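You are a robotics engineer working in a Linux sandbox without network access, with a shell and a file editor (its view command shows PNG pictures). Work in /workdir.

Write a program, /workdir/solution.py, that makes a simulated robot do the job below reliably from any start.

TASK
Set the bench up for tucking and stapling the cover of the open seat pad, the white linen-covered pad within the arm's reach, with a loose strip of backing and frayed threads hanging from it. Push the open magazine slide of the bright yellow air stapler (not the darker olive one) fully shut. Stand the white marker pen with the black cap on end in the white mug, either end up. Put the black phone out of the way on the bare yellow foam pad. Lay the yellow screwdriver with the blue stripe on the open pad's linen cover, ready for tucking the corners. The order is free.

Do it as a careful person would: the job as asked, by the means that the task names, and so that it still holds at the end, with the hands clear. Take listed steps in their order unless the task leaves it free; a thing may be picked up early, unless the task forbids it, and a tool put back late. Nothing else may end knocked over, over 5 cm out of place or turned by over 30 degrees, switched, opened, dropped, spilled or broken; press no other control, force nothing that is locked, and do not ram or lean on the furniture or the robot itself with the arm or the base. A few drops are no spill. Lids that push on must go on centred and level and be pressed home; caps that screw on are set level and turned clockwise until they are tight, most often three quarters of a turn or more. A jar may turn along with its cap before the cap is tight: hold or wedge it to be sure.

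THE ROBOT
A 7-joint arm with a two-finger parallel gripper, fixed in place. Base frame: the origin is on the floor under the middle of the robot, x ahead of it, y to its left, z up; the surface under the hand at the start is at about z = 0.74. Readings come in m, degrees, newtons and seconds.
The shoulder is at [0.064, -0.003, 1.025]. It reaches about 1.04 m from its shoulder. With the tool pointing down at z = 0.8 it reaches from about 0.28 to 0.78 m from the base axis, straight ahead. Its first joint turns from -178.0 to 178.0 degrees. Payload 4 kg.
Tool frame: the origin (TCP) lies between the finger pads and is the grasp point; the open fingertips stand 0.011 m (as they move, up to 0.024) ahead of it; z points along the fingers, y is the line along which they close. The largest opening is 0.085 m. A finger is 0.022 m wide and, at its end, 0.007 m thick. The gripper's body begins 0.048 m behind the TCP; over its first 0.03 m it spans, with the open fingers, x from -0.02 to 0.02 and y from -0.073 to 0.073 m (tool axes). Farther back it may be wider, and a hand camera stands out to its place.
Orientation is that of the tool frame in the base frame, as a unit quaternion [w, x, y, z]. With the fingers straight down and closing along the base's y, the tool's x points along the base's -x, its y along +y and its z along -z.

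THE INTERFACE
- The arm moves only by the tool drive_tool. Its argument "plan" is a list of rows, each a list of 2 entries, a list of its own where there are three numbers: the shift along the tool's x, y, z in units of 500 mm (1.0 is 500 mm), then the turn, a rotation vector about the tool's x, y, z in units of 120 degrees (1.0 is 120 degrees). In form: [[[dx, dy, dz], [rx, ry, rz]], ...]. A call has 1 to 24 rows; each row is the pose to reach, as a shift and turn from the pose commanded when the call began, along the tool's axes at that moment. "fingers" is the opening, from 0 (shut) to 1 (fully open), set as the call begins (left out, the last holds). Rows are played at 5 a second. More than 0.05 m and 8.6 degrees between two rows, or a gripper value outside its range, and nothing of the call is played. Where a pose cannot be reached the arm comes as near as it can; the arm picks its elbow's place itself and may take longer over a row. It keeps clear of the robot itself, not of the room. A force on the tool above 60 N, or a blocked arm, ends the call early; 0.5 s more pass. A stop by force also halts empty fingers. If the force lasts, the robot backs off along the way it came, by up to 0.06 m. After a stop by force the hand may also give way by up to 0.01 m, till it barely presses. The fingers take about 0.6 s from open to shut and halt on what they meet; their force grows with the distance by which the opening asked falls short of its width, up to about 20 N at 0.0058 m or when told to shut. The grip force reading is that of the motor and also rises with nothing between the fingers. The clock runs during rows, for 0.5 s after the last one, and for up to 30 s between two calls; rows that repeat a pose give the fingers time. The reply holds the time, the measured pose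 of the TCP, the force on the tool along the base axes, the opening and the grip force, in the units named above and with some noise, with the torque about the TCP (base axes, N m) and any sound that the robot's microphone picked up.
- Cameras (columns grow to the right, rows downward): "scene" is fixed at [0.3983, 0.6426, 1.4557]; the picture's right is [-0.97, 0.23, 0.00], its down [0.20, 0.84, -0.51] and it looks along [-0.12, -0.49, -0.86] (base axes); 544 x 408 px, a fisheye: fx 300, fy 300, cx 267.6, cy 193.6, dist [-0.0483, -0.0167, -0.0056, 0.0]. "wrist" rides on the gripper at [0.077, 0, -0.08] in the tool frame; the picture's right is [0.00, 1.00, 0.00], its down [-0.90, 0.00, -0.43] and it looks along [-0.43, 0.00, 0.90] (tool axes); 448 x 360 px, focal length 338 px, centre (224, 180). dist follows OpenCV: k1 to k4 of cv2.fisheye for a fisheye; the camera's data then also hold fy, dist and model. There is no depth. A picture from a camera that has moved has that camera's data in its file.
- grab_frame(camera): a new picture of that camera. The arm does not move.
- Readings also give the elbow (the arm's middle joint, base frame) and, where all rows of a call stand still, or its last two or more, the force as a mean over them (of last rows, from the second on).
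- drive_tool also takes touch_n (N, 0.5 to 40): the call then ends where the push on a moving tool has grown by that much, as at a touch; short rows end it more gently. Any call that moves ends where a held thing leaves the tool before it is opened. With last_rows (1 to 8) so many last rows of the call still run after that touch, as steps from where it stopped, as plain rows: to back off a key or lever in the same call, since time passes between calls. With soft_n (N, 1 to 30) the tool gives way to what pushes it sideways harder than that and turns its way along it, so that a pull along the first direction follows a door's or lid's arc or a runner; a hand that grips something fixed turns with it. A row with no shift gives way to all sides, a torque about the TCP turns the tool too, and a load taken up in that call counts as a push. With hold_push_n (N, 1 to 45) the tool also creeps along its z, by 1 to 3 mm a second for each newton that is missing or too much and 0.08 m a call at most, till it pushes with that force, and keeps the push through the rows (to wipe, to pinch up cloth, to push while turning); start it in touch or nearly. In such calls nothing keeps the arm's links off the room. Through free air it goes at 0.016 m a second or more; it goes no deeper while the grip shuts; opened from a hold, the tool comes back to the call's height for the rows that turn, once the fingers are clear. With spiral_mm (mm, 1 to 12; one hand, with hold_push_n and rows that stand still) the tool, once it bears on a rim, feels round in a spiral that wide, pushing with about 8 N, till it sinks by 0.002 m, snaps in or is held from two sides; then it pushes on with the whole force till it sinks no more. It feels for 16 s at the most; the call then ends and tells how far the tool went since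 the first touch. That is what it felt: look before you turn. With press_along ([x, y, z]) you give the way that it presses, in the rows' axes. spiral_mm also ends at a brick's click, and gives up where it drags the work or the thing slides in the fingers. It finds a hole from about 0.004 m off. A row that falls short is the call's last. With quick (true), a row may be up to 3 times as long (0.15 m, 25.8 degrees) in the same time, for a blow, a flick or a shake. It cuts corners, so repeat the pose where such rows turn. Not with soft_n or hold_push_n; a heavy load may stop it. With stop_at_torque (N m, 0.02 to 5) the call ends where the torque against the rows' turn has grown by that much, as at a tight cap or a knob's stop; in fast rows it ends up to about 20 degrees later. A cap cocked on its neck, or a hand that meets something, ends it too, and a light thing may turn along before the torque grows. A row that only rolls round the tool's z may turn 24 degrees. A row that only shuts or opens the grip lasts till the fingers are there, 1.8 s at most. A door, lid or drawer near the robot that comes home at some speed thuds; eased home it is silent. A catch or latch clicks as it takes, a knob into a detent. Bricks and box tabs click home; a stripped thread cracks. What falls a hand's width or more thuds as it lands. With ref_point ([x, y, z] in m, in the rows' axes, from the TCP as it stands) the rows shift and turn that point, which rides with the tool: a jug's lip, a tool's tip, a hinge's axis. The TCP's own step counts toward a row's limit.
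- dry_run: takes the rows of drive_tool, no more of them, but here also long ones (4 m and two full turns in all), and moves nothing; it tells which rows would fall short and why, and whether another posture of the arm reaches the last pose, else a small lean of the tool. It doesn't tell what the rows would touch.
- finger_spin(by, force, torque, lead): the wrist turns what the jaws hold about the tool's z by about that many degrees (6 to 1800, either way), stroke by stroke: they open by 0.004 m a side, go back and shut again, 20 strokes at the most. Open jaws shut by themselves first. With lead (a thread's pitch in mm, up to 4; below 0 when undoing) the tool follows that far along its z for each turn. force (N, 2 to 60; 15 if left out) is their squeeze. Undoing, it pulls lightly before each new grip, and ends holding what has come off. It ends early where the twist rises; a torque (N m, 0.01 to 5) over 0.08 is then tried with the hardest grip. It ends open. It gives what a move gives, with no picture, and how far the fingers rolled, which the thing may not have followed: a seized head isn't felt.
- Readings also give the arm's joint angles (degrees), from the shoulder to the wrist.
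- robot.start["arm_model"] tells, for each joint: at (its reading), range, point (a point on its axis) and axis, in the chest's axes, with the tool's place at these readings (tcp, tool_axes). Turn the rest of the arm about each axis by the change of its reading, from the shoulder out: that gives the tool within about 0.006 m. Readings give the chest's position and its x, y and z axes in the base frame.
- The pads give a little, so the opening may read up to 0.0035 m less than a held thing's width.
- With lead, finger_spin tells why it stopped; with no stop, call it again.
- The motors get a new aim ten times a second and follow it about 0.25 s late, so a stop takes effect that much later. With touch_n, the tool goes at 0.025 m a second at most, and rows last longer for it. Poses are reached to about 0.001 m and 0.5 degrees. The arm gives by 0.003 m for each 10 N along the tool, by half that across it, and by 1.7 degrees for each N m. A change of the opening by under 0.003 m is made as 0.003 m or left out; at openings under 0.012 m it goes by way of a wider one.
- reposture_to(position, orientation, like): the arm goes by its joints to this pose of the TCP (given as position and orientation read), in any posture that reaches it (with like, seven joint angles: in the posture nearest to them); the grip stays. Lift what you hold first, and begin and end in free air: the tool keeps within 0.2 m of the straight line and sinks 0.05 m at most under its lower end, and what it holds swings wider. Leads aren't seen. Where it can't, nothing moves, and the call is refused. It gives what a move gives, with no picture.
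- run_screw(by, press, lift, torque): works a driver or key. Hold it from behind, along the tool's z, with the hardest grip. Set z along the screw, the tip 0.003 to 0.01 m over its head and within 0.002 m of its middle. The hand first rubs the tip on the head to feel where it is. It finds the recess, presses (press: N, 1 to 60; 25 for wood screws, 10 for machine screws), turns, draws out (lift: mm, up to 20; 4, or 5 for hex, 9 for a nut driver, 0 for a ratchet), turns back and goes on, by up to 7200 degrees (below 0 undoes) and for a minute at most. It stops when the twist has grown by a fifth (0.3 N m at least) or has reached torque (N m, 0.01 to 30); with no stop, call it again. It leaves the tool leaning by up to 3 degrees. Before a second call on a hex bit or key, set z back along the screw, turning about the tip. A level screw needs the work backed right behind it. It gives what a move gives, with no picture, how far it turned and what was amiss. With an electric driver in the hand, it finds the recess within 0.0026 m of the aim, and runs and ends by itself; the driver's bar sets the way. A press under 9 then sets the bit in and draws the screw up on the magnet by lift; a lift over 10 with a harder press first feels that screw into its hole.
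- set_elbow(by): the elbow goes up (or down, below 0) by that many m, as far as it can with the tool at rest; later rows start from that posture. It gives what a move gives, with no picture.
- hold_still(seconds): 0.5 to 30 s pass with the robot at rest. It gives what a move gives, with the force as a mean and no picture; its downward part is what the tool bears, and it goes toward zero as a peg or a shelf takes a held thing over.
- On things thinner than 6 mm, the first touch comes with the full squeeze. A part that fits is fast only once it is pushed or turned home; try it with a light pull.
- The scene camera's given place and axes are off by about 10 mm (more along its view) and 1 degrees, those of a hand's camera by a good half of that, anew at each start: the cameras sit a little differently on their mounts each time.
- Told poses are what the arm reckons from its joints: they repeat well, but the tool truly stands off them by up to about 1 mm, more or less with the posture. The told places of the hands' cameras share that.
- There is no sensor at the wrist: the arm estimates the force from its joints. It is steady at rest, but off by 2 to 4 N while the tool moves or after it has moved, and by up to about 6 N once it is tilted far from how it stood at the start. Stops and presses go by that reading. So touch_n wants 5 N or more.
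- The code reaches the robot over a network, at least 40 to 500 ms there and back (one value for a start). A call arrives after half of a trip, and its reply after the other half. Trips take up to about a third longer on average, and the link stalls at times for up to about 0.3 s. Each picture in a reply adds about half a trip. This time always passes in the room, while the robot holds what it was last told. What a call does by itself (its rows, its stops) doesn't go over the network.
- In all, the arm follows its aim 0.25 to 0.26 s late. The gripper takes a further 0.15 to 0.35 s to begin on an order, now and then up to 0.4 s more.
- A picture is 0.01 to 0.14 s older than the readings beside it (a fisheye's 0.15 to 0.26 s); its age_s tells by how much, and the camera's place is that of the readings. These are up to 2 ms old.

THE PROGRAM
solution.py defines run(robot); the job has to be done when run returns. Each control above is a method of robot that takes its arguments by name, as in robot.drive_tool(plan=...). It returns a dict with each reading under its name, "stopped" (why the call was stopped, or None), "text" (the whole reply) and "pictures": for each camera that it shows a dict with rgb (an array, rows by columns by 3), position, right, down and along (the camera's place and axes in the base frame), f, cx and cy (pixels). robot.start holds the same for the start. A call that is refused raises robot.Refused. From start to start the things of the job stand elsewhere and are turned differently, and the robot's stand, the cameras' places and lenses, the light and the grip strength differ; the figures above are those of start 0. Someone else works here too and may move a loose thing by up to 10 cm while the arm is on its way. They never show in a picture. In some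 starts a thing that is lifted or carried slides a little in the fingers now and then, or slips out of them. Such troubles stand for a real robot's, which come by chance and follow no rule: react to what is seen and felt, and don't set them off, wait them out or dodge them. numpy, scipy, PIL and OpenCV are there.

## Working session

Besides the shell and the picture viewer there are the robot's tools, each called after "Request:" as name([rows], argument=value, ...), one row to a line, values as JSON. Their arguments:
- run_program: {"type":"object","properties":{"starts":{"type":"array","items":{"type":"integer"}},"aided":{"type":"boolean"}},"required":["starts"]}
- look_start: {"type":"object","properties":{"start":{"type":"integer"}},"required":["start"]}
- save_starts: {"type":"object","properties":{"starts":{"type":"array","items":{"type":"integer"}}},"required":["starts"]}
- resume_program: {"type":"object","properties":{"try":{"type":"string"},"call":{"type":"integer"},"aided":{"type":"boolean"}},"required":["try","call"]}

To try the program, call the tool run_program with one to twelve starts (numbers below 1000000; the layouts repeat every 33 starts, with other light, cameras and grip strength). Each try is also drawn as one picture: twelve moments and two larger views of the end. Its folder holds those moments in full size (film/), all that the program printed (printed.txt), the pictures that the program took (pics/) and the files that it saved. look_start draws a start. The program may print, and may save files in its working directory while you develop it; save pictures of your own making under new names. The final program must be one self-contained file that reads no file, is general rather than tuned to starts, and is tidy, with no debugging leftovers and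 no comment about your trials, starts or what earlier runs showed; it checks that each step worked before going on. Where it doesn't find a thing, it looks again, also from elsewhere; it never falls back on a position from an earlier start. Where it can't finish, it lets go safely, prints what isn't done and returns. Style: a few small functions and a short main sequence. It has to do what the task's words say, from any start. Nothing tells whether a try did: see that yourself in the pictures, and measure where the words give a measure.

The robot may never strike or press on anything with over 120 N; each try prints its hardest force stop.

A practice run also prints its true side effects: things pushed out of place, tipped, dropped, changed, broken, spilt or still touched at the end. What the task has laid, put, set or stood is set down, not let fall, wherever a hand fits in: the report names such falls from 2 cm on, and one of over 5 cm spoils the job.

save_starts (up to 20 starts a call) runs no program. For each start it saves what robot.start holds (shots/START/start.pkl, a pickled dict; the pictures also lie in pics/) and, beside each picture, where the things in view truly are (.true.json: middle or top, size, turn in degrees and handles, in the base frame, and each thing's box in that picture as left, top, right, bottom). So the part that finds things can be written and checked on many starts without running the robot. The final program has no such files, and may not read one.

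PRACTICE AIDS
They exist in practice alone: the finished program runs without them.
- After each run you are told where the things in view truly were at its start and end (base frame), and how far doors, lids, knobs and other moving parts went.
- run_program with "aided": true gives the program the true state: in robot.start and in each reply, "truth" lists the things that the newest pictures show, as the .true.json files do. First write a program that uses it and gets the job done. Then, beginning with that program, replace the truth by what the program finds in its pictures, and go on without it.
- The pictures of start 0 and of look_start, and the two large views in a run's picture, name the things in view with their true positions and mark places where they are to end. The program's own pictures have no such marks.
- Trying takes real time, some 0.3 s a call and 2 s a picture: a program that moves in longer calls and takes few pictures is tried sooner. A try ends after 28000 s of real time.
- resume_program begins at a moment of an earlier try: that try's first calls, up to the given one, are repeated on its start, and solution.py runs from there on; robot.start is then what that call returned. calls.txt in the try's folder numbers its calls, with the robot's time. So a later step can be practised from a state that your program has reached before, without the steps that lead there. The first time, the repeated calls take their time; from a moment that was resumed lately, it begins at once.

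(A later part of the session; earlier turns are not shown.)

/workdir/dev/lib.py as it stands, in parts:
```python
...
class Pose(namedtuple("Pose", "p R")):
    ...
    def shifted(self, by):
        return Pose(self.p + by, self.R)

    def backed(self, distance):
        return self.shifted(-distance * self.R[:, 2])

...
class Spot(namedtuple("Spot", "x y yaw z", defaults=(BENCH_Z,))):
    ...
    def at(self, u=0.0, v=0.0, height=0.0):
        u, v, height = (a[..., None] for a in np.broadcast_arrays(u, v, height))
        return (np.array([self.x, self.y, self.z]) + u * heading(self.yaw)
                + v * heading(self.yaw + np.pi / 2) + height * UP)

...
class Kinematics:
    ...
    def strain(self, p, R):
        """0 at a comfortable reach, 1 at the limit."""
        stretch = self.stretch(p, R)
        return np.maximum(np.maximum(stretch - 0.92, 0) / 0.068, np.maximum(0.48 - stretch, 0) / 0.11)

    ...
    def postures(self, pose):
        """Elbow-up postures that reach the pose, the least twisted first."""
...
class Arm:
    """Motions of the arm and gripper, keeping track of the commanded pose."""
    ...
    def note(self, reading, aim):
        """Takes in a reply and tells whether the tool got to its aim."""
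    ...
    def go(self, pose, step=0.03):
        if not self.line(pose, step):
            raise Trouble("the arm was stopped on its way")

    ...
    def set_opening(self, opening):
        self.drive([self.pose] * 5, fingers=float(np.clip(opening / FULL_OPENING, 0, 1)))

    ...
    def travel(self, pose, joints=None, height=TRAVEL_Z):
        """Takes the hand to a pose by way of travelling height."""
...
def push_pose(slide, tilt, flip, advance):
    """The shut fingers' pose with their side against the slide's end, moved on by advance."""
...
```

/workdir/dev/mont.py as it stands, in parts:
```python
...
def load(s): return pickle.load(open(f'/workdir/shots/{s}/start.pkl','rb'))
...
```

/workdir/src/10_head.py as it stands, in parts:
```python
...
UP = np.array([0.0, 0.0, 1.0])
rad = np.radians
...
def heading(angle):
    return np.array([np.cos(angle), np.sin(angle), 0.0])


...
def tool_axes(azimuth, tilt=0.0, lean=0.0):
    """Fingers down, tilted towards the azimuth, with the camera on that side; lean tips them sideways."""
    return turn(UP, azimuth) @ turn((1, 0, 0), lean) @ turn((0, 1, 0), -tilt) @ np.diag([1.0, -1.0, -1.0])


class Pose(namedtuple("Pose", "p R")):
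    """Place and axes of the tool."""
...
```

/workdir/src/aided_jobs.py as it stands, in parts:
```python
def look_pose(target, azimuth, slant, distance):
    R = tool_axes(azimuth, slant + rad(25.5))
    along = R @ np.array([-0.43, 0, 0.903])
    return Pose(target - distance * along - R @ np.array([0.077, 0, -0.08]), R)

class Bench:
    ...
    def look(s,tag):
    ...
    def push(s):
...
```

```bash
cd /workdir && cat src/40_plan.py src/aided.py src/dev.py src/aided_jobs.py
```

```text
# ---------------------------------------------------------------- planning

Grasp = namedtuple("Grasp", "cost place flip tilt lean")
Plan = namedtuple("Plan", "grasp joints")


def grasp_pose(name, spot, grasp):
    """The tool's pose with the pads centred on the grasp's place and the fingertips just off the bench."""
    grip, height = GRIPS[name], SHAPES[name][0][5]
    R = tool_axes(spot.yaw + grasp.flip * np.pi, grasp.tilt, grasp.lean)
    rise = np.cross(R[:, 1], heading(spot.yaw + grasp.flip * np.pi))
    tips = np.vstack([finger_points(grip.width), finger_points(grip.opening)]) @ R.T
    p = spot.at(grasp.place, 0, height / 2)
    p = p + rise * (spot.z + grip.tip_height - p[2] - tips[:, 2].min()) / rise[2]
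    tip = fingertip(grip.width)
    pad = box_points((-0.011, 0, tip - 0.037), (0.011, 0, tip), 0.002) @ R.T + p
    touching = pad[pad[:, 2] < max(spot.z + 0.8 * height, pad[:, 2].min() + 0.002)]
    return Pose(p + (grasp.place - spot.own(touching)[0].mean()) * heading(spot.yaw), R)


def grasp_options(name):
    """All ways to take a thing, each with a cost that grows with its awkwardness."""
    places = GRIPS[name].places
    tilts = {"phone": range(0, 55, 5), "marker": range(-20, 55, 10), "screwdriver": range(-30, 55, 10)}[name]
    leans = (0,) if name == "phone" else (0, -7, 7, -14, 14, -21, 21)
    for place, flip, tilt, lean in itertools.product(places, (0, 1), tilts, leans):
        cost = abs(lean) / 7 + (0.5 + abs(tilt) / 20 if tilt < 0 else 0)
        if name == "marker":
            towards_free_end = (place < 0) != bool(flip)
            cost += abs((tilt if towards_free_end else -tilt) - 35) / 25 + (0 if towards_free_end else 2)
        else:
            cost += abs(place - places[0]) / 0.02 + abs(tilt) / 40
        yield Grasp(cost, place, flip, rad(tilt), rad(lean))


def grasp_room(name, pose, things):
    """How far the hand stays from the other things on its way in and out."""
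    hand = hand_points(GRIPS[name].opening)
    way = [pose.backed(d) for d in (0, 0.015, 0.04, 0.075, STAND_OFF)] + [pose.shifted(0.03 * UP)]
    if pose.to_base(BODY)[:, 2].min() < things[name].z + 0.012:
        return -1.0
    return clearance(np.vstack([step.to_base(hand) for step in way]), things, skip=(name,))


def free_grasps(model, name, things):
    """The grasps that are within reach and clear of other things, the best first."""
    found = []
    for grasp in grasp_options(name):
        pose = grasp_pose(name, things[name], grasp)
        strain = max(model.strain(*step) for step in (pose, pose.backed(STAND_OFF), pose.shifted(0.05 * UP)))
        room = grasp_room(name, pose, things) if strain < 1 else -1
        if room > 0.002:
            found.append(grasp._replace(cost=grasp.cost + 1.5 * strain ** 2 + 3 * max(0, 1 - room / 0.012) ** 2))
    return sorted(found)


def laying_poses(model, name, spot, pose, pad_name, things):
    """Poses that lay the held thing flat and well inside a pad, with their costs."""
    pad, block = things[pad_name], SHAPES[pad_name][0]
    grid = box_points((-0.18, -0.18, block[5]), (0.18, 0.18, block[5]), 0.012)
    middles, outline = pad.at(*grid.T), thing_points(name, spot) - spot.at()
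    for angle in rad(np.arange(-180, 180, 10)):
        spin = turn(UP, angle)
        R, p = spin @ pose.R, middles + spin @ (pose.p - spot.at())
        margin = -block_distance(*pad.own(middles[:, None] + outline @ spin.T), block).max(axis=1)
        strain = np.maximum(model.strain(p, R), model.strain(p + 0.06 * UP, R))
        cost = 4 * np.maximum(0, 1 - margin / 0.10) ** 2 + strain ** 2 - margin 
        cost[(margin < 0.03) | (strain > 1)] = np.inf
        best = cost.argmin()
        if np.isfinite(cost[best]):
            yield cost[best], Pose(p[best], R)


def standing_poses(model, foot, axis, pose, mug):
    """Poses that stand the held marker's foot on the middle of the mug's floor, with their costs."""
    normal = np.cross(axis, -UP)
    upright = turn(normal / max(np.linalg.norm(normal), 1e-9), np.arctan2(np.linalg.norm(normal), -axis[2]))
    for angle in rad(np.arange(-180, 180, 10)):
        spin = turn(UP, angle) @ upright
        goal = Pose(mug.at(height=MUG_FLOOR) + spin @ (pose.p - foot), spin @ pose.R)
        strain = max(model.strain(*goal), model.strain(*goal.shifted((MUG_HEIGHT + 0.02) * UP)))
        if strain < 1:
            yield 2 * strain ** 2, goal


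def over_goal(name, goal):
    return goal.shifted((MUG_HEIGHT + 0.015 if name == "marker" else 0.035) * UP)


def deliveries(model, name, spot, pose, grasp, things, joints):
    """Poses that put the thing held at pose in its place, as (cost, pose, posture over it), the best first."""
    if name == "marker":
        end = -np.sign(grasp.place)
        goals = standing_poses(model, spot.at(end * MARKER_HALF, 0, 0.009), end * heading(spot.yaw), pose,
                               things["mug"])
    else:
        goals = laying_poses(model, name, spot, pose, GOALS[name], things)
    hand, found = hand_points(GRIPS[name].opening), []
    skip = (name,) if name == "marker" else (name, GOALS[name])
    for cost, goal in sorted(goals, key=lambda option: option[0]):
        if found and cost > min(option[0] for option in found):
            break
        points = np.vstack([goal.backed(d).to_base(hand) for d in (0, 0.04, 0.08)])
        if clearance(points, things, skip) > 0.003 and points[:, 2].min() > BENCH_Z + 0.015:
            over = over_goal(name, goal)
            for end in model.postures(over):
                if model.follow(end, over.steps_to(goal, 0.04)) is not None:
                    found.append((cost + 0.5 * model.twist(end) + 0.15 * np.abs(end - joints).sum(), goal, end))
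    return sorted(found, key=lambda option: option[0])


def plan_move(model, name, things):
    """The best grasp from which the thing can be brought to its goal, or None."""
    best, best_cost = None, np.inf
    for grasp in free_grasps(model, name, things)[:40]:
        if grasp.cost >= best_cost - 0.7:
            break
        pose = grasp_pose(name, things[name], grasp)
        ready = pose.backed(STAND_OFF)
        for joints in model.postures(ready):
            down = model.follow(joints, ready.steps_to(pose, 0.03) + [pose.shifted(0.04 * UP)])
            options = [] if down is None else deliveries(model, name, things[name], pose, grasp, things, down)
            if options and grasp.cost + 0.5 * model.twist(down) + options[0][0] < best_cost:
                best, best_cost = Plan(grasp, joints), grasp.cost + 0.5 * model.twist(down) + options[0][0]
                goal = options[0]  # DEV
    debug("plan", name, best and [np.round(best.grasp[:3], 3), np.degrees(best.grasp[3:]).round(), np.degrees(best.joints).round(), goal[1].p.round(3), np.degrees(goal[2]).round()], round(best_cost, 2))  # DEV
    return best


def carry_route(model, start, joints, end, end_joints, load, things):
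    """Poses along the joints' shortest way between two poses, as low as the things on the way allow."""
    for height in np.arange(start.p[2], 1.15, 0.02):
        first, last = model.raised(start, height), model.raised(end, height)
        a = model.follow(joints, start.steps_to(first, 0.03))
        b = model.follow(end_joints, end.steps_to(last, 0.03))
        if a is None or b is None:
            continue
        errors = [pose.p - model.forward(q)[0].p for pose, q in ((first, a), (last, b))]
        across = []
        for k in np.linspace(0, 1, int(np.abs(b - a).sum() / rad(8)) + 3)[1:-1]:
            p, R = model.forward(a + (b - a) * k)[0]
            p = p + errors[0] * (1 - k) + errors[1] * k
            across.append(Pose(np.r_[p[:2], first.p[2] * (1 - k) + last.p[2] * k], R))
        points = np.vstack([step.to_base(load) for step in across])
        if clearance(points, things) > 0.012 and points[:, 2].min() > BENCH_Z + 0.025:
            corners = [start, first] + across + [last, end]
            return [step for a, b in zip(corners, corners[1:]) for step in a.steps_to(b, 0.03)]
    return None


def push_pose(slide, tilt, flip, advance):
    """The shut fingers' pose with their side against the slide's end, moved on by advance."""
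    R = tool_axes(slide.yaw + flip * np.pi, tilt)
    fingers = box_points((-0.011, 0, fingertip(0) - 0.03), (0.011, 0, fingertip(0)), 0.002) @ R.T
    height = SLIDE_HEIGHT - 0.012 - fingers[:, 2].min()
    level = fingers[np.abs(fingers[:, 2] + height - SLIDE_HEIGHT) < 0.008]
    return Pose(slide.at(advance - (level @ heading(slide.yaw)).max(), 0, height), R)


def plan_push(model, things, travel):
    """Tilt, roll and posture for pushing the slide home, or None."""
    options = []
    for flip, tilt in itertools.product((0, 1), rad([0, 8, -8, 16, -16, 24])):
        start, end = (push_pose(things["slide"], tilt, flip, advance) for advance in (-0.02, travel + 0.008))
        ready = start.shifted(0.10 * UP)
        way = ready.steps_to(start, 0.03) + start.steps_to(end, 0.03)
        room = clearance(np.vstack([step.to_base(hand_points(0)) for step in way]), things, ("stapler", "slide"))
        strain = max(model.strain(*step) for step in [ready] + way)
        for joints in model.postures(ready):
            if room > 0.002 and model.follow(joints, way) is not None:
                options.append((abs(tilt - rad(4)) * 4 + strain ** 2 + flip + model.twist(joints), tilt, flip, joints))
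    return min(options, key=lambda option: option[0])[1:] if options else None


GOALS = {"screwdriver": "linen", "phone": "foam", "marker": "mug"}

def from_truth(truth):
    T={t['name']:t for t in truth}; out={}
    for n,k,dy in (('screwdriver','blue-striped screwdriver',0),('phone','mobile phone',90),('marker','marker pen',0),('mug','mug',0)):
        if k in T:
            t=T[k]; c=np.array(t['centre']); yaw=rad(t['yaw']+dy)
            if n=='mug': c=c-0.018*heading(yaw)
            out[n]=Spot(c[0],c[1],yaw,t['foot_top_z'][0])
    t=T.get('foam of the bare seat pad')
    if t: out['foam']=Spot(t['top'][0],t['top'][1],rad(t['yaw']))
    t=T.get('linen cover')
    if t:
        d=np.subtract(t['own_corners'][2],t['own_corners'][1]); out['linen']=Spot(t['centre'][0],t['centre'][1],np.arctan2(d[1],d[0]))
    t=T.get('yellow air stapler magazine slide')
    if t:
        yaw=np.arctan2(-t['axis'][1],-t['axis'][0]); h=np.array(t['handles'][0])-0.003*heading(yaw)-0.002*heading(yaw+np.pi/2)
        out['slide']=Spot(h[0],h[1],yaw); c=out['slide'].at(t['now']-SLIDE_SHUT_U,-SLIDE_V); out['stapler']=Spot(c[0],c[1],yaw)
    return out

import pickle, time
SHOTS=[]
def debug(*a): print(*a)
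def debug_move(r,arrived,distance,angle):
    print('   t=%.1f'%r['clock'],r['position'],'F',r['contact_force'],'w',r['gripper_width'],[round(v) for v in r['joint angles']],'' if arrived else 'NOT ARRIVED %.4f %.1f'%(distance,np.degrees(angle)),(r['stopped'] or '')[:70],r.get('heard',''))
def debug_shot(tag,reply,arm):
    SHOTS.append(dict(tag=tag,pic=reply['pictures']['wrist'],truth=reply.get('truth'),pose=tuple(arm.pose),opening=arm.opening,clock=arm.reading['clock']))
    print('  shot',len(SHOTS)-1,tag)
def debug_save():
    pickle.dump(SHOTS,open('shots.pkl','wb'))

def look_pose(target, azimuth, slant, distance):
    R = tool_axes(azimuth, slant + rad(25.5))
    along = R @ np.array([-0.43, 0, 0.903])
    return Pose(target - distance * along - R @ np.array([0.077, 0, -0.08]), R)

class Bench:
    def __init__(s, robot):
        s.robot=robot; s.arm=Arm(robot); s.things=from_truth(robot.start['truth']); s.model=s.arm.model
        debug_shot('start',robot.start,s.arm)
    def look(s,tag):
        r=s.robot.grab_frame(camera='wrist'); debug_shot(tag,r,s.arm); new=from_truth(r['truth'])
        for n,p in new.items():
            o=s.things.get(n)
            if o and o.distance(p)>0.004 and n not in ('slide',) and not tag.startswith('held'): print('MOVED',n,np.round(o,3),np.round(p,3),'tcp',s.arm.pose.p.round(3),tag)
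        if not tag.startswith('held'): s.things.update(new)
        else:
            t=[t for t in r['truth'] if t['name'] in ('marker pen','mobile phone','blue-striped screwdriver') and tag.split()[-1] in t['name']]
            for k in t: print('   HELD',k['name'],s.arm.pose.to_tool(np.array(k['centre'])).round(3),k['yaw'],k['tilt'])
            if 'mug' in new:
                if new['mug'].distance(s.things['mug'])>0.004: print('MOVED mug',tag)
                s.things['mug']=new['mug']
    def survey(s):
        for az in rad([-70,-39,-8,23,54,85]):
            p=s.model.shoulder*(1,1,0)+0.50*heading(az)+1.25*UP
            try: s.arm.travel(Pose(p,tool_axes(az,rad(45)))); s.look('survey')
            except Trouble as e: print('TROUBLE',e)
    def calib(s):
        t=s.things['phone'].at(); az=np.arctan2(t[1],t[0]-0.06)
        for da,sl,d in ((-80,-20,0.27),(-25,10,0.36),(25,-15,0.33),(80,-20,0.27)):
            try: s.arm.travel(look_pose(t,az+rad(da),rad(sl),d)); s.look('calib')
            except Trouble as e: print('TROUBLE',e)
    def view(s,name,tag,d=0.33,h=0):
        t=s.things[name].at(height=h); az=np.arctan2(t[1],t[0]-0.06)
        for sl in (0,10,-10,20,-20,30):
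            p=look_pose(t,az,rad(sl),d)
            if s.model.strain(*p)<0.6 and s.model.postures(p): s.arm.travel(p); s.look(tag); return
    def push(s):
        a=s.arm; s.view('stapler','view stapler',0.42)
        tilt,flip,q=plan_push(s.model,s.things,0.08); sl=s.things['slide']
        a.set_opening(0)
        a.travel(push_pose(sl,tilt,flip,-0.02).shifted(0.1*UP),q); s.look('ready slide'); sl=s.things['slide']
        a.go(push_pose(sl,tilt,flip,-0.02),0.02)
        travel=SLIDE_SHUT_U-s.things['stapler'].own(sl.at())[0]
        a.line(push_pose(sl,tilt,flip,travel-0.002),0.005,touch_n=12)
        for k in range(5):
            if a.reading.get('heard'): break
            a.line(push_pose(sl,tilt,flip,travel+0.002*k),0.005)
        a.go(a.pose.shifted(-0.015*heading(sl.yaw))); a.go(a.pose.shifted(0.1*UP)); s.look('after slide'); a.set_opening(FULL_OPENING)
        s.view('stapler','view stapler shut',0.42)
    def move(s,name):
        a=s.arm; g=GRIPS[name]
        s.view(name,'view '+name)
        if name=='marker': s.view('mug','view mug',0.36,0.05)
        for k in range(3):
            plan=plan_move(s.model,name,s.things); spot=s.things[name]
            a.travel(grasp_pose(name,spot,plan.grasp).backed(STAND_OFF),plan.joints); a.set_opening(g.opening); s.look('ready '+name)
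            if spot.distance(s.things[name])<0.005: break
        spot=s.things[name]; pose=grasp_pose(name,spot,plan.grasp)
        a.go(pose.backed(0.025)); s.look('near '+name)
        print('down',a.line(pose,0.005,touch_n=8))
        a.set_opening(0); print('GRIP',a.opening); s.look('held grip '+name)
        a.go(pose.shifted(0.04*UP),0.01); s.look('held lifted '+name)
        cost,goal,q=deliveries(s.model,name,spot,pose,plan.grasp,s.things,a.joints)[0]
        load=np.vstack([hand_points(g.width),pose.to_tool(thing_points(name,spot))])
        others={k:v for k,v in s.things.items() if k!=name}
        a.carry(over_goal(name,goal),q,load,others); s.look('held over '+name)
        if name=='marker': a.go(goal.shifted(0.05*UP),0.015); s.look('held in '+name)
        a.go(goal.shifted(0.015*UP),0.01)
        print('touch',a.lower_until_touch(0.025),'dz %.4f'%(a.pose.p[2]-goal.p[2])); s.look('held down '+name)
        a.set_opening(g.opening+0.01)
        a.go(a.pose.backed(0.03),0.01); a.go(a.pose.backed(0.08)); s.look('after '+name)
        a.set_opening(FULL_OPENING)
        s.view(name if name!='marker' else 'mug','placed '+name,0.36,0.05*(name=='marker'))

def run(robot):
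    b=Bench(robot)
    try:
        b.survey(); b.calib(); b.push()
        for n in GOALS:
            try: b.move(n)
            except Trouble as e: print('TROUBLE',n,e); b.arm.set_opening(FULL_OPENING)
    finally: debug_save()
```

```bash
cd /workdir && cat dev/vis.py dev/shots.py dev/truth.py dev/planall.py
```

```text
import numpy as np, cv2, json, glob, itertools
from scipy.optimize import least_squares
from scipy.spatial.transform import Rotation as Rot
class View:
    def __init__(s,pic,fix=np.zeros(6)):
        s.rgb=pic['rgb']; s.f=pic['f']; s.c=np.array([pic['cx'],pic['cy']])
        s.M0=np.array([pic['right'],pic['down'],pic['along']],float).T; s.p0=np.array(pic['position'],float); s.adjust(fix)
    def adjust(s,fix):
        s.p=s.p0+s.M0@fix[:3]; s.M=s.M0@Rot.from_rotvec(fix[3:]).as_matrix()
    def project(s,P):
        X=(P-s.p)@s.M
        return s.c+s.f*X[...,:2]/np.maximum(X[...,2:],1e-6)
    def rays(s,uv):
        d=np.concatenate([(uv-s.c)/s.f,np.ones(uv.shape[:-1]+(1,))],-1)@s.M.T
        return d/np.linalg.norm(d,axis=-1,keepdims=True)
    def on_plane(s,uv,z):
        d=s.rays(uv); return s.p+d*(z-s.p[2])/d[...,2:]
    def warp(s,im,centre,z,size,res,yaw=0):
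        n=int(2*size/res)+1; g=(np.arange(n)-n//2)*res; X,Y=np.meshgrid(g,-g)
        c,sn=np.cos(yaw),np.sin(yaw)
        P=np.dstack([centre[0]+c*X-sn*Y,centre[1]+sn*X+c*Y,np.full_like(X,z)])
        uv=s.project(P).astype(np.float32)
        return cv2.remap(im,uv[...,0],uv[...,1],cv2.INTER_LINEAR),P
def loadpic(f):
    d=json.load(open(f[:-4]+'.json')); d['rgb']=cv2.imread(f)[:,:,::-1].copy(); return d
def free_mask():
    m=np.full((360,448),255,np.uint8); m[232:,:150]=0; m[232:,330:]=0; m[:3]=0;m[-3:]=0;m[:,:3]=0;m[:,-3:]=0; return m
def feats(v,centre,size=0.3,res=0.001):
    g,P=v.warp(cv2.cvtColor(v.rgb,cv2.COLOR_RGB2GRAY),centre,0.75,size,res)
    m,_=v.warp(free_mask(),centre,0.75,size,res); m=cv2.erode(m,np.ones((11,11),np.uint8))
    k,d=cv2.SIFT_create(1500,contrastThreshold=0.006).detectAndCompute(g,m)
    if not k: return None
    ij=np.array([a.pt for a in k]); W=P[0,0]+ij[:,:1]*(P[0,1]-P[0,0])+ij[:,1:]*(P[1,0]-P[0,0])
    return W,v.project(W),d
def matches(V,centre):
    F=[feats(v,centre) for v in V]; out=[]
    for i,j in itertools.combinations(range(len(V)),2):
        if F[i] is None or F[j] is None or len(F[j][0])<2: continue
        ms=[a for a,b in cv2.BFMatcher().knnMatch(F[i][2],F[j][2],k=2) if a.distance<0.75*b.distance]
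        ms=[a for a in ms if np.linalg.norm(F[i][0][a.queryIdx]-F[j][0][a.trainIdx])<0.05]
        if len(ms)>=5: out.append((i,j,F[i][1][[a.queryIdx for a in ms]],F[j][1][[a.trainIdx for a in ms]]))
    return out
def calibrate(V,M):
    def res(x):
        for v in V: v.adjust(x)
        out=[]
        for i,j,a,b in M:
            ra,rb=V[i].rays(a),V[j].rays(b); t=V[j].p-V[i].p
            na,nb=np.cross(t,rb),np.cross(t,ra)
            out.append(V[i].f*np.sum(ra*na,1)/np.sqrt(np.sum(na**2+nb**2,1)))
        return np.r_[np.concatenate(out),x/np.array([.006]*3+[.012]*3)*0.3]
    x=np.zeros(6)
    for sc in (4,1.5,0.6): r=least_squares(res,x,loss='cauchy',f_scale=sc,x_scale=0.01); x=r.x
    e=res(x)[:-6]
    return x,e
import sys,pickle,cv2,numpy as np
def show(run,idx,out='/workdir/viz/a.png',cols=4,scale=0.8):
    S=pickle.load(open(f'/workdir/runs/{run}/shots.pkl','rb')); ims=[]
    for i in (idx or range(len(S))):
        im=cv2.resize(S[i]['pic']['rgb'][:,:,::-1],None,fx=scale,fy=scale,interpolation=cv2.INTER_AREA)
        cv2.putText(im,'%d %s'%(i,S[i]['tag']),(3,14),0,0.45,(0,0,255),1); ims.append(im)
    while len(ims)%cols: ims.append(np.zeros_like(ims[0]))
    cv2.imwrite(out,np.vstack([np.hstack(ims[i:i+cols]) for i in range(0,len(ims),cols)]))
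if __name__=='__main__': show(sys.argv[1],[int(a) for a in sys.argv[4:]],cols=int(sys.argv[2]),scale=float(sys.argv[3]))
import json,pickle,numpy as np
def truth(s):
    T={}
    for c in ['scene','wrist']:
        for t in json.load(open(f'/workdir/shots/{s}/pics/000_{c}.true.json'))['things']: T[t['name']]=t
    return T
import sys,time; sys.path.insert(0,'/workdir/dev')
from lib import *
from truth import truth
for s in range(33):
    d=pickle.load(open(f'/workdir/shots/{s}/start.pkl','rb')); m=Kinematics(d); th=from_truth(truth(s).values())
    t=time.time(); print('==',s)
    p=plan_push(m,th,0.08); print('push',p and (np.degrees(p[0]).round(),p[1],np.degrees(p[2]).round()))
    for n in GOALS: plan_move(m,n,th)
    print('%.1fs'%(time.time()-t))
```

```bash
cd /workdir && python dev/shots.py 008_start0 4 1.0 0 1 2 3 4 5 6 7 8 9 10 11 && python - <<'E'
import pickle
S=pickle.load(open('runs/008_start0/shots.pkl','rb'))
print([ (i,s['tag']) for i,s in enumerate(S)])
print(S[3]['truth'])
E
```

```text
[(0, 'start'), (1, 'survey'), (2, 'survey'), (3, 'survey'), (4, 'survey'), (5, 'survey'), (6, 'calib'), (7, 'calib'), (8, 'calib'), (9, 'calib'), (10, 'view stapler'), (11, 'ready slide'), (12, 'after slide'), (13, 'view stapler shut'), (14, 'view screwdriver'), (15, 'ready screwdriver'), (16, 'near screwdriver'), (17, 'held grip screwdriver'), (18, 'held lifted screwdriver'), (19, 'held over screwdriver'), (20, 'held down screwdriver'), (21, 'after screwdriver'), (22, 'placed screwdriver'), (23, 'view phone'), (24, 'ready phone'), (25, 'near phone'), (26, 'held grip phone'), (27, 'held lifted phone'), (28, 'view marker'), (29, 'view mug'), (30, 'ready marker'), (31, 'near marker'), (32, 'held grip marker'), (33, 'held lifted marker'), (34, 'held over marker'), (35, 'held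 in marker'), (36, 'held down marker'), (37, 'after marker'), (38, 'placed marker')]
[{'name': 'yellow air stapler magazine slide', 'centre': [0.322, 0.297, 0.762], 'handles': [[0.266, 0.252, 0.762]], 'moves': 'slides', 'axis': [-0.71, -0.71, 0.0], 'now': 0.08, 'shut_open': [0.0, 0.11]}, {'name': 'mobile phone', 'centre': [0.55, 0.173, 0.745], 'size': [0.08, 0.152, 0.01], 'yaw': -149.0, 'tilt': 0, 'foot_top_z': [0.74, 0.75]}, {'name': 'foam of the bare seat pad', 'top': [0.763, 0.623, 0.796], 'size': [0.45, 0.455], 'yaw': -49.0}, {'name': 'marker pen', 'centre': [0.662, 0.024, 0.749], 'size': [0.135, 0.02, 0.018], 'yaw': -40.0, 'tilt': 0, 'foot_top_z': [0.74, 0.758]}, {'name': 'mug', 'centre': [0.779, 0.067, 0.787], 'size': [0.116, 0.078, 0.095], 'yaw': -166.0, 'tilt': 0, 'foot_top_z': [0.74, 0.835], 'handles': [[0.727, 0.054, 0.795]]}, {'name': 'blue-striped screwdriver', 'centre': [0.42, 0.528, 0.755], 'size': [0.264, 0.03, 0.03], 'yaw': -45.0, 'tilt': 0, 'foot_top_z': [0.74, 0.77]}, {'name': 'linen cover', 'centre': [-0.023, 0.754, 0.778], 'corners': [[0.271, 0.864, 0.749], [-0.106, 1.056, 0.749], [-0.336, 0.602, 0.751], [0.051, 0.451, 0.753]], 'top_z': 0.798, 'own_corners': [[-0.336, 0.604, 0.743], [0.074, 0.461, 0.751], [0.269, 0.859, 0.742], [-0.108, 1.051, 0.742]], 'lies_open': 0.83}]
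```

View /workdir/viz/a.png

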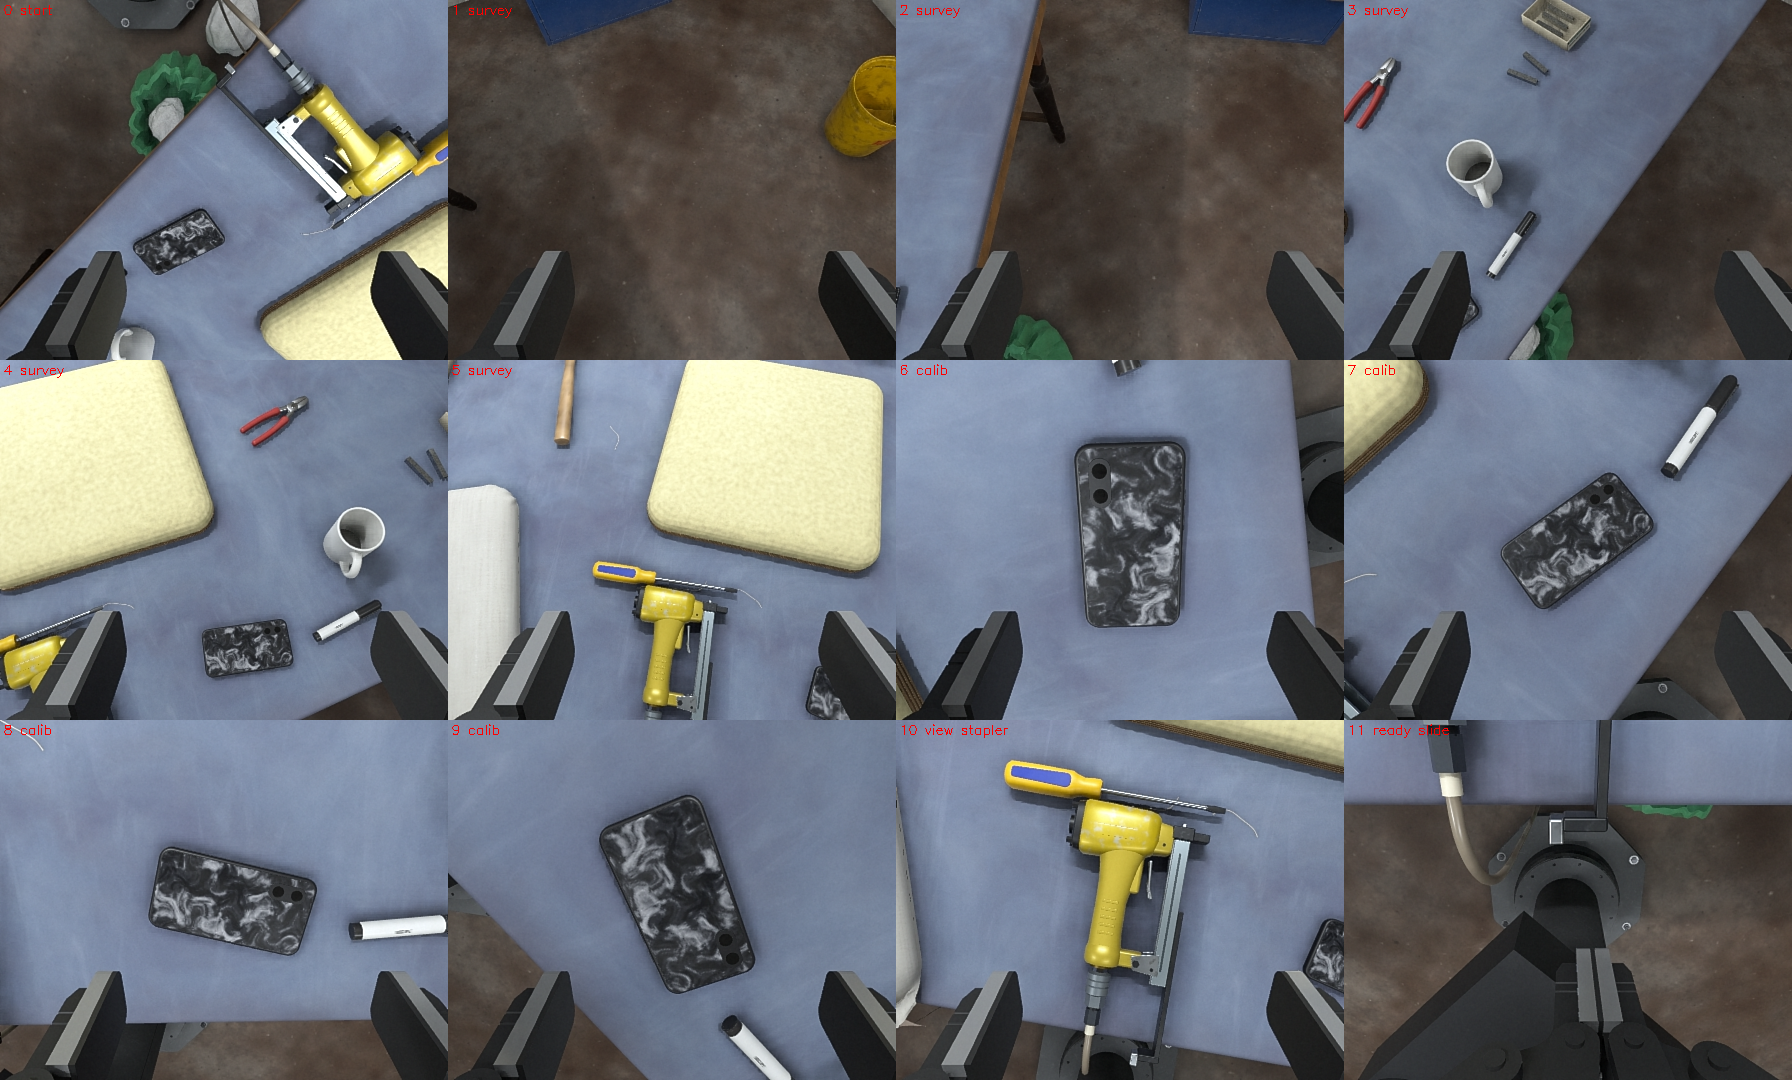

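View /workdir/start0/pics/000_scene.png

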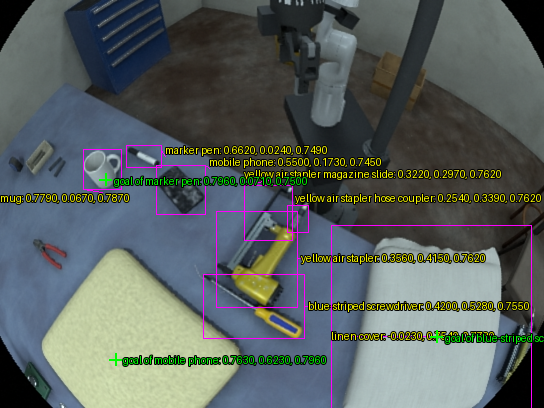

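```bash
cd /workdir && cat > src/dev.py <<'E'

import pickle, time
SHOTS=[]; LOG=[]
def debug(*a): LOG.append(' '.join(str(x) for x in a))
def debug_move(r,arrived,distance,angle):
    debug('   t=%.1f'%r['clock'],r['position'],'F',r['contact_force'],'w',r['gripper_width'],[round(v) for v in r['joint angles']],'' if arrived else 'NOT ARRIVED %.4f %.1f'%(distance,np.degrees(angle)),(r['stopped'] or '')[:70],r.get('heard',''))
def debug_shot(tag,reply,arm):
    SHOTS.append(dict(tag=tag,pic=reply['pictures']['wrist'],truth=reply.get('truth'),pose=tuple(arm.pose),opening=arm.opening,clock=arm.reading['clock']))
    debug('  shot',len(SHOTS)-1,tag)
def debug_save():
    pickle.dump(SHOTS,open('shots.pkl','wb')); open('log.txt','w').write('\n'.join(LOG)+'\n')
E
cat > /tmp/probe.py <<'E'

def run(robot):
    a=Arm(robot); m=a.model
    for az in (50,65,75,85,95):
        line=''
        for r,z,t in ((.5,1.3,42),(.5,1.25,42),(.5,1.2,42),(.5,1.15,42),(.58,1.25,38),(.58,1.2,38),(.45,1.2,42),(.65,1.25,35)):
            p=Pose(m.shoulder*(1,1,0)+r*heading(rad(az))+z*UP,tool_axes(rad(az),rad(t)))
            q=m.postures(p)
            if not q: line+='-'; continue
            try:
                x,y,zz,w=Rotation.from_matrix(p.R).as_quat().tolist()
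                rep=robot.reposture_to(position=p.p.tolist(),orientation=[w,x,y,zz],like=np.degrees(q[0]).tolist()); a.note(rep,p); line+='Y'; debug(az,r,z,rep['joint angles'],rep['elbow'],np.degrees(q[0]).round())
            except robot.Refused as e: line+='n'; debug(az,r,z,e,np.degrees(q[0]).round())
        print(az,line)
    debug_save()
E
cat src/10_head.py src/20_arm.py src/40_plan.py src/aided.py src/dev.py > dev/lib.py; cat dev/lib.py /tmp/probe.py > solution.py
```

```text
(no output)
```

Request:
run_program(starts=[0,20], aided=true)

```text
start 0: the program ran to its end; ended at 66 s after 40 calls; force stops 0; side effects: none; picture: runs/011_start0/film.png
truly, at the start (base frame, m): yellow air stapler magazine slide middle [0.322, 0.297, 0.762], slid to 0.08 (shut 0.0, open 0.11); mobile phone middle [0.55, 0.173, 0.745], turned -149.0 degrees; foam of the bare seat pad top [0.763, 0.623, 0.796], turned -49.0 degrees; marker pen middle [0.662, 0.024, 0.749], turned -40.0 degrees; mug middle [0.779, 0.067, 0.787], turned -166.0 degrees; blue-striped screwdriver middle [0.42, 0.528, 0.755], turned -45.0 degrees; linen cover middle [-0.023, 0.754, 0.778], its own corners [[-0.336, 0.604, 0.743], [0.074, 0.461, 0.751], [0.269, 0.859, 0.742], [-0.108, 1.051, 0.742]], 83% lying open; yellow air stapler hose coupler middle [0.254, 0.339, 0.762], turned -45.0 degrees; yellow air stapler trigger middle [0.39, 0.42, 0.762], turned to -0.0 degrees (shut 0.0, open 14.0); yellow air stapler middle [0.356, 0.415, 0.762], turned -45.0 degrees
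truly, at the end (base frame, m): yellow air stapler magazine slide middle [0.322, 0.297, 0.762], slid to 0.08 (shut 0.0, open 0.11); mobile phone middle [0.55, 0.173, 0.745], turned -149.0 degrees; foam of the bare seat pad top [0.763, 0.623, 0.796], turned -49.0 degrees; marker pen middle [0.662, 0.024, 0.749], turned -40.0 degrees; mug middle [0.779, 0.067, 0.787], turned -166.0 degrees; blue-striped screwdriver middle [0.42, 0.528, 0.755], turned -45.0 degrees; linen cover middle [-0.023, 0.754, 0.778], its own corners [[-0.336, 0.604, 0.743], [0.074, 0.461, 0.751], [0.269, 0.859, 0.742], [-0.108, 1.051, 0.742]], 83% lying open
truly, parts that move: yellow air stapler magazine slide slides from 0 (shut) to 110 (open) mm: 80 at the start, 80 to 80 on the way, 80 at the end; yellow air stapler trigger turns from 0 (shut) to 14 (open) degrees: -0 at the start, -0 to -0 on the way, -0 at the end
50 YYYYYYYY
65 YYYYYYYY
75 nYYYnYYY
85 nnnYnnYY
95 nnnnnnYY

start 20: the program ran to its end; ended at 72 s after 40 calls; force stops 0; side effects: none; picture: runs/011_start20/film.png
truly, at the start (base frame, m): yellow air stapler magazine slide middle [0.464, 0.155, 0.762], slid to 0.08 (shut 0.0, open 0.11); mobile phone middle [0.583, 0.029, 0.745], turned -24.0 degrees; foam of the bare seat pad top [0.905, 0.481, 0.796], turned -49.0 degrees; marker pen middle [0.689, -0.074, 0.749], turned -13.0 degrees; mug middle [0.926, -0.046, 0.787], turned 40.0 degrees; blue-striped screwdriver middle [0.331, 0.331, 0.755], turned -136.0 degrees; linen cover middle [0.119, 0.612, 0.778], its own corners [[-0.194, 0.463, 0.743], [0.216, 0.319, 0.751], [0.41, 0.718, 0.742], [0.033, 0.91, 0.742]], 83% lying open; yellow air stapler hose coupler middle [0.395, 0.198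, 0.762], turned -45.0 degrees
truly, at the end (base frame, m): yellow air stapler magazine slide middle [0.464, 0.155, 0.762], slid to 0.08 (shut 0.0, open 0.11); mobile phone middle [0.583, 0.029, 0.745], turned -24.0 degrees; foam of the bare seat pad top [0.905, 0.481, 0.796], turned -49.0 degrees; marker pen middle [0.689, -0.074, 0.749], turned -13.0 degrees; mug middle [0.926, -0.046, 0.787], turned 40.0 degrees; blue-striped screwdriver middle [0.331, 0.331, 0.755], turned -136.0 degrees; linen cover middle [0.119, 0.612, 0.778], its own corners [[-0.194, 0.463, 0.743], [0.216, 0.319, 0.751], [0.41, 0.718, 0.742], [0.033, 0.91, 0.742]], 83% lying open
truly, parts that move: yellow air stapler magazine slide slides from 0 (shut) to 110 (open) mm: 80 at the start, 80 to 80 on the way, 80 at the end
50 YYYYYYYY
65 nYYYYYYY
75 nnYYYYYY
85 nnYYnnYn
95 nnnYnnYY
```

```bash
cd /workdir && grep -v "^   t" runs/011_start0/log.txt | sed -n 9,40p | cut -c1-260
```

```text
65 0.5 1.3 [61.3, -1.3, -3.4, 75.8, -0.4, 63.4, 0.3] [0.0599, -0.0121, 1.445] [65. -1.  0. 76. -0. 64.  0.]
65 0.5 1.25 [60.6, -2.7, -3.9, 86.4, -0.6, 54.1, 0.5] [0.0551, -0.0202, 1.4452] [65. -3.  0. 86. -0. 54.  0.]
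65 0.5 1.2 [60.0, -2.9, -4.4, 95.8, -0.9, 44.9, 0.9] [0.054, -0.0209, 1.4452] [65. -3.  0. 96. -0. 45.  0.]
65 0.5 1.15 [59.5, -1.9, -5.0, 104.0, -0.8, 35.8, 0.8] [0.057, -0.015, 1.4449] [ 65.  -2.   0. 104.  -0.  36.   0.]
65 0.58 1.25 [65.0, 11.0, -0.1, 68.7, 0.2, 62.3, -0.1] [0.0989, 0.07, 1.4379] [65. 11.  0. 69. -0. 62.  0.]
65 0.58 1.2 [64.5, 10.3, -0.7, 78.8, 0.4, 52.8, -0.2] [0.097, 0.0649, 1.439] [65. 10.  0. 79. -0. 53.  0.]
65 0.45 1.2 [62.2, -9.9, -1.9, 101.7, -1.4, 46.0, 1.2] [0.031, -0.067, 1.4389] [ 65. -10.   0. 101.  -0.  46.   0.]
65 0.65 1.25 [63.5, 24.3, -2.8, 48.2, 1.7, 72.5, -0.7] [0.1417, 0.152, 1.4091] [65. 24. -0. 48. -0. 73.  0.]
75 0.5 1.3 it found no way there; nothing moved [75. -1.  0. 76. -0. 64.  0.]
75 0.5 1.25 [68.6, -2.6, -5.9, 86.1, -0.5, 54.5, 0.5] [0.058, -0.02, 1.4449] [75. -3.  0. 86. -0. 54.  0.]
75 0.5 1.2 [67.9, -2.7, -6.5, 95.3, -0.8, 45.5, 0.8] [0.057, -0.0208, 1.4453] [75. -3.  0. 96. -0. 45.  0.]
75 0.5 1.15 [67.4, -1.7, -7.1, 103.7, -0.7, 36.2, 0.7] [0.0601, -0.015, 1.445] [ 75.  -2.   0. 104.  -0.  36.   0.]
75 0.58 1.25 it found no way there; nothing moved [75. 11.  0. 69. -0. 62.  0.]
75 0.58 1.2 [73.1, 10.4, -2.4, 78.7, 1.0, 52.9, -0.7] [0.0868, 0.0709, 1.4391] [75. 10.  0. 79. -0. 53.  0.]
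75 0.45 1.2 [76.3, -9.9, 1.1, 101.7, 0.7, 46.1, -0.5] [0.0481, -0.0709, 1.4391] [ 75. -10.   0. 101.  -0.  46.   0.]
75 0.65 1.25 [74.8, 24.5, -0.1, 47.7, -0.1, 73.0, 0.2] [0.1108, 0.1671, 1.4082] [75. 24. -0. 48. -0. 73.  0.]
85 0.5 1.3 it found no way there; nothing moved [85. -1.  0. 76. -0. 64.  0.]
85 0.5 1.25 it found no way there; nothing moved [85. -3.  0. 86. -0. 54.  0.]
85 0.5 1.2 it found no way there; nothing moved [85. -3.  0. 96. -0. 45.  0.]
85 0.5 1.15 [75.3, -1.9, -9.0, 104.0, -1.3, 35.8, 1.4] [0.061, -0.0161, 1.445] [ 85.  -2.   0. 104.  -0.  36.   0.]
85 0.58 1.25 it found no way there; nothing moved [85. 11.  0. 69. -0. 62.  0.]
85 0.58 1.2 it found no way there; nothing moved [85. 10.  0. 79. -0. 53.  0.]
85 0.45 1.2 [82.3, -9.8, -1.8, 101.5, -1.4, 46.1, 1.5] [0.0561, -0.072, 1.4389] [ 85. -10.   0. 101.  -0.  46.   0.]
85 0.65 1.25 [84.3, 24.4, -0.9, 47.9, 0.3, 72.8, -0.2] [0.0819, 0.172, 1.4077] [85. 24. -0. 48. -0. 73.  0.]
95 0.5 1.3 it found no way there; nothing moved [95. -1.  0. 76. -0. 64.  0.]
95 0.5 1.25 it found no way there; nothing moved [95. -3.  0. 86. -0. 54.  0.]
95 0.5 1.2 it found no way there; nothing moved [95. -3.  0. 96. -0. 45.  0.]
95 0.5 1.15 it found no way there; nothing moved [ 95.  -2.   0. 104.  -0.  36.   0.]
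95 0.58 1.25 it found no way there; nothing moved [95. 11.  0. 69. -0. 62.  0.]
95 0.58 1.2 it found no way there; nothing moved [95. 10.  0. 79. -0. 53.  0.]
95 0.45 1.2 [93.1, -9.8, -1.4, 101.7, -0.7, 46.0, 0.6] [0.069, -0.0709, 1.439] [ 95. -10.   0. 101.  -0.  46.   0.]
95 0.65 1.25 [93.5, 24.4, -2.4, 47.9, 1.1, 72.7, -0.4] [0.0551, 0.173, 1.408] [95. 24. -0. 48. -0. 73.  0.]
```

```bash
cd /workdir && python - <<'E'
import re
s=open('src/aided_jobs.py').read()
a=s.index("    def survey(s):"); b=s.index("    def push(s):")
s=s[:a]+'''    def visit(s,poses):
        for p in poses:
            try: s.arm.travel(p); return True
            except Trouble as e: debug('TROUBLE',e)
        return False
    def survey(s):
        for az in rad([54,85,23,-8,-39,-70]):
            if s.visit(Pose(s.model.shoulder*(1,1,0)+r*heading(az)+z*UP,tool_axes(az,rad(t))) for r,z,t in ((.5,1.27,42),(.45,1.2,45),(.45,1.12,48))[int(az>1.2):]): s.look('survey')
    def options(s,t,d,roll=0,slant=0):
        az=np.arctan2(t[1],t[0]-0.06); out=[]
        for da,sl in itertools.product(range(-30,31,15),range(-30,45,5)):
            p=look_pose(t,az+rad(roll+da),rad(sl),d); st=s.model.strain(*p)
            if st<0.9: out.append((abs(da)/30+abs(sl-slant)/15+st**2,p))
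        return [p for c,p in sorted(out,key=lambda o:o[0])[:12]]
    def calib(s):
        t=s.things['phone'].at()
        for da,sl,d in ((-80,-20,0.29),(-25,15,0.34),(25,-15,0.33),(80,-20,0.29)):
            if s.visit(s.options(t,d,da,sl)): s.look('calib')
    def view(s,name,tag,d=0.33,h=0):
        if s.visit(s.options(s.things[name].at(height=h),d)): s.look(tag)
'''+s[b:]
s=s.replace("print(","debug(")
s=s.replace("""a.set_opening(0)
        a.travel(push_pose(sl,tilt,flip,-0.02).shifted(0.1*UP),q); s.look('ready slide'); sl""","""a.travel(push_pose(sl,tilt,flip,-0.02).shifted(0.1*UP),q); s.look('ready slide'); a.set_opening(0); sl""")
s=s.replace("a.set_opening(g.opening); s.look('ready '+name)","s.look('ready '+name); a.set_opening(g.opening)")
s=s.replace("""        a.go(pose.backed(0.025)); s.look('near '+name)
""","""        a.go(pose.backed(0.025))
""")
open('src/aided_jobs.py','w').write(s)
E
cat dev/lib.py src/aided_jobs.py > solution.py
```

```text
(no output)
```

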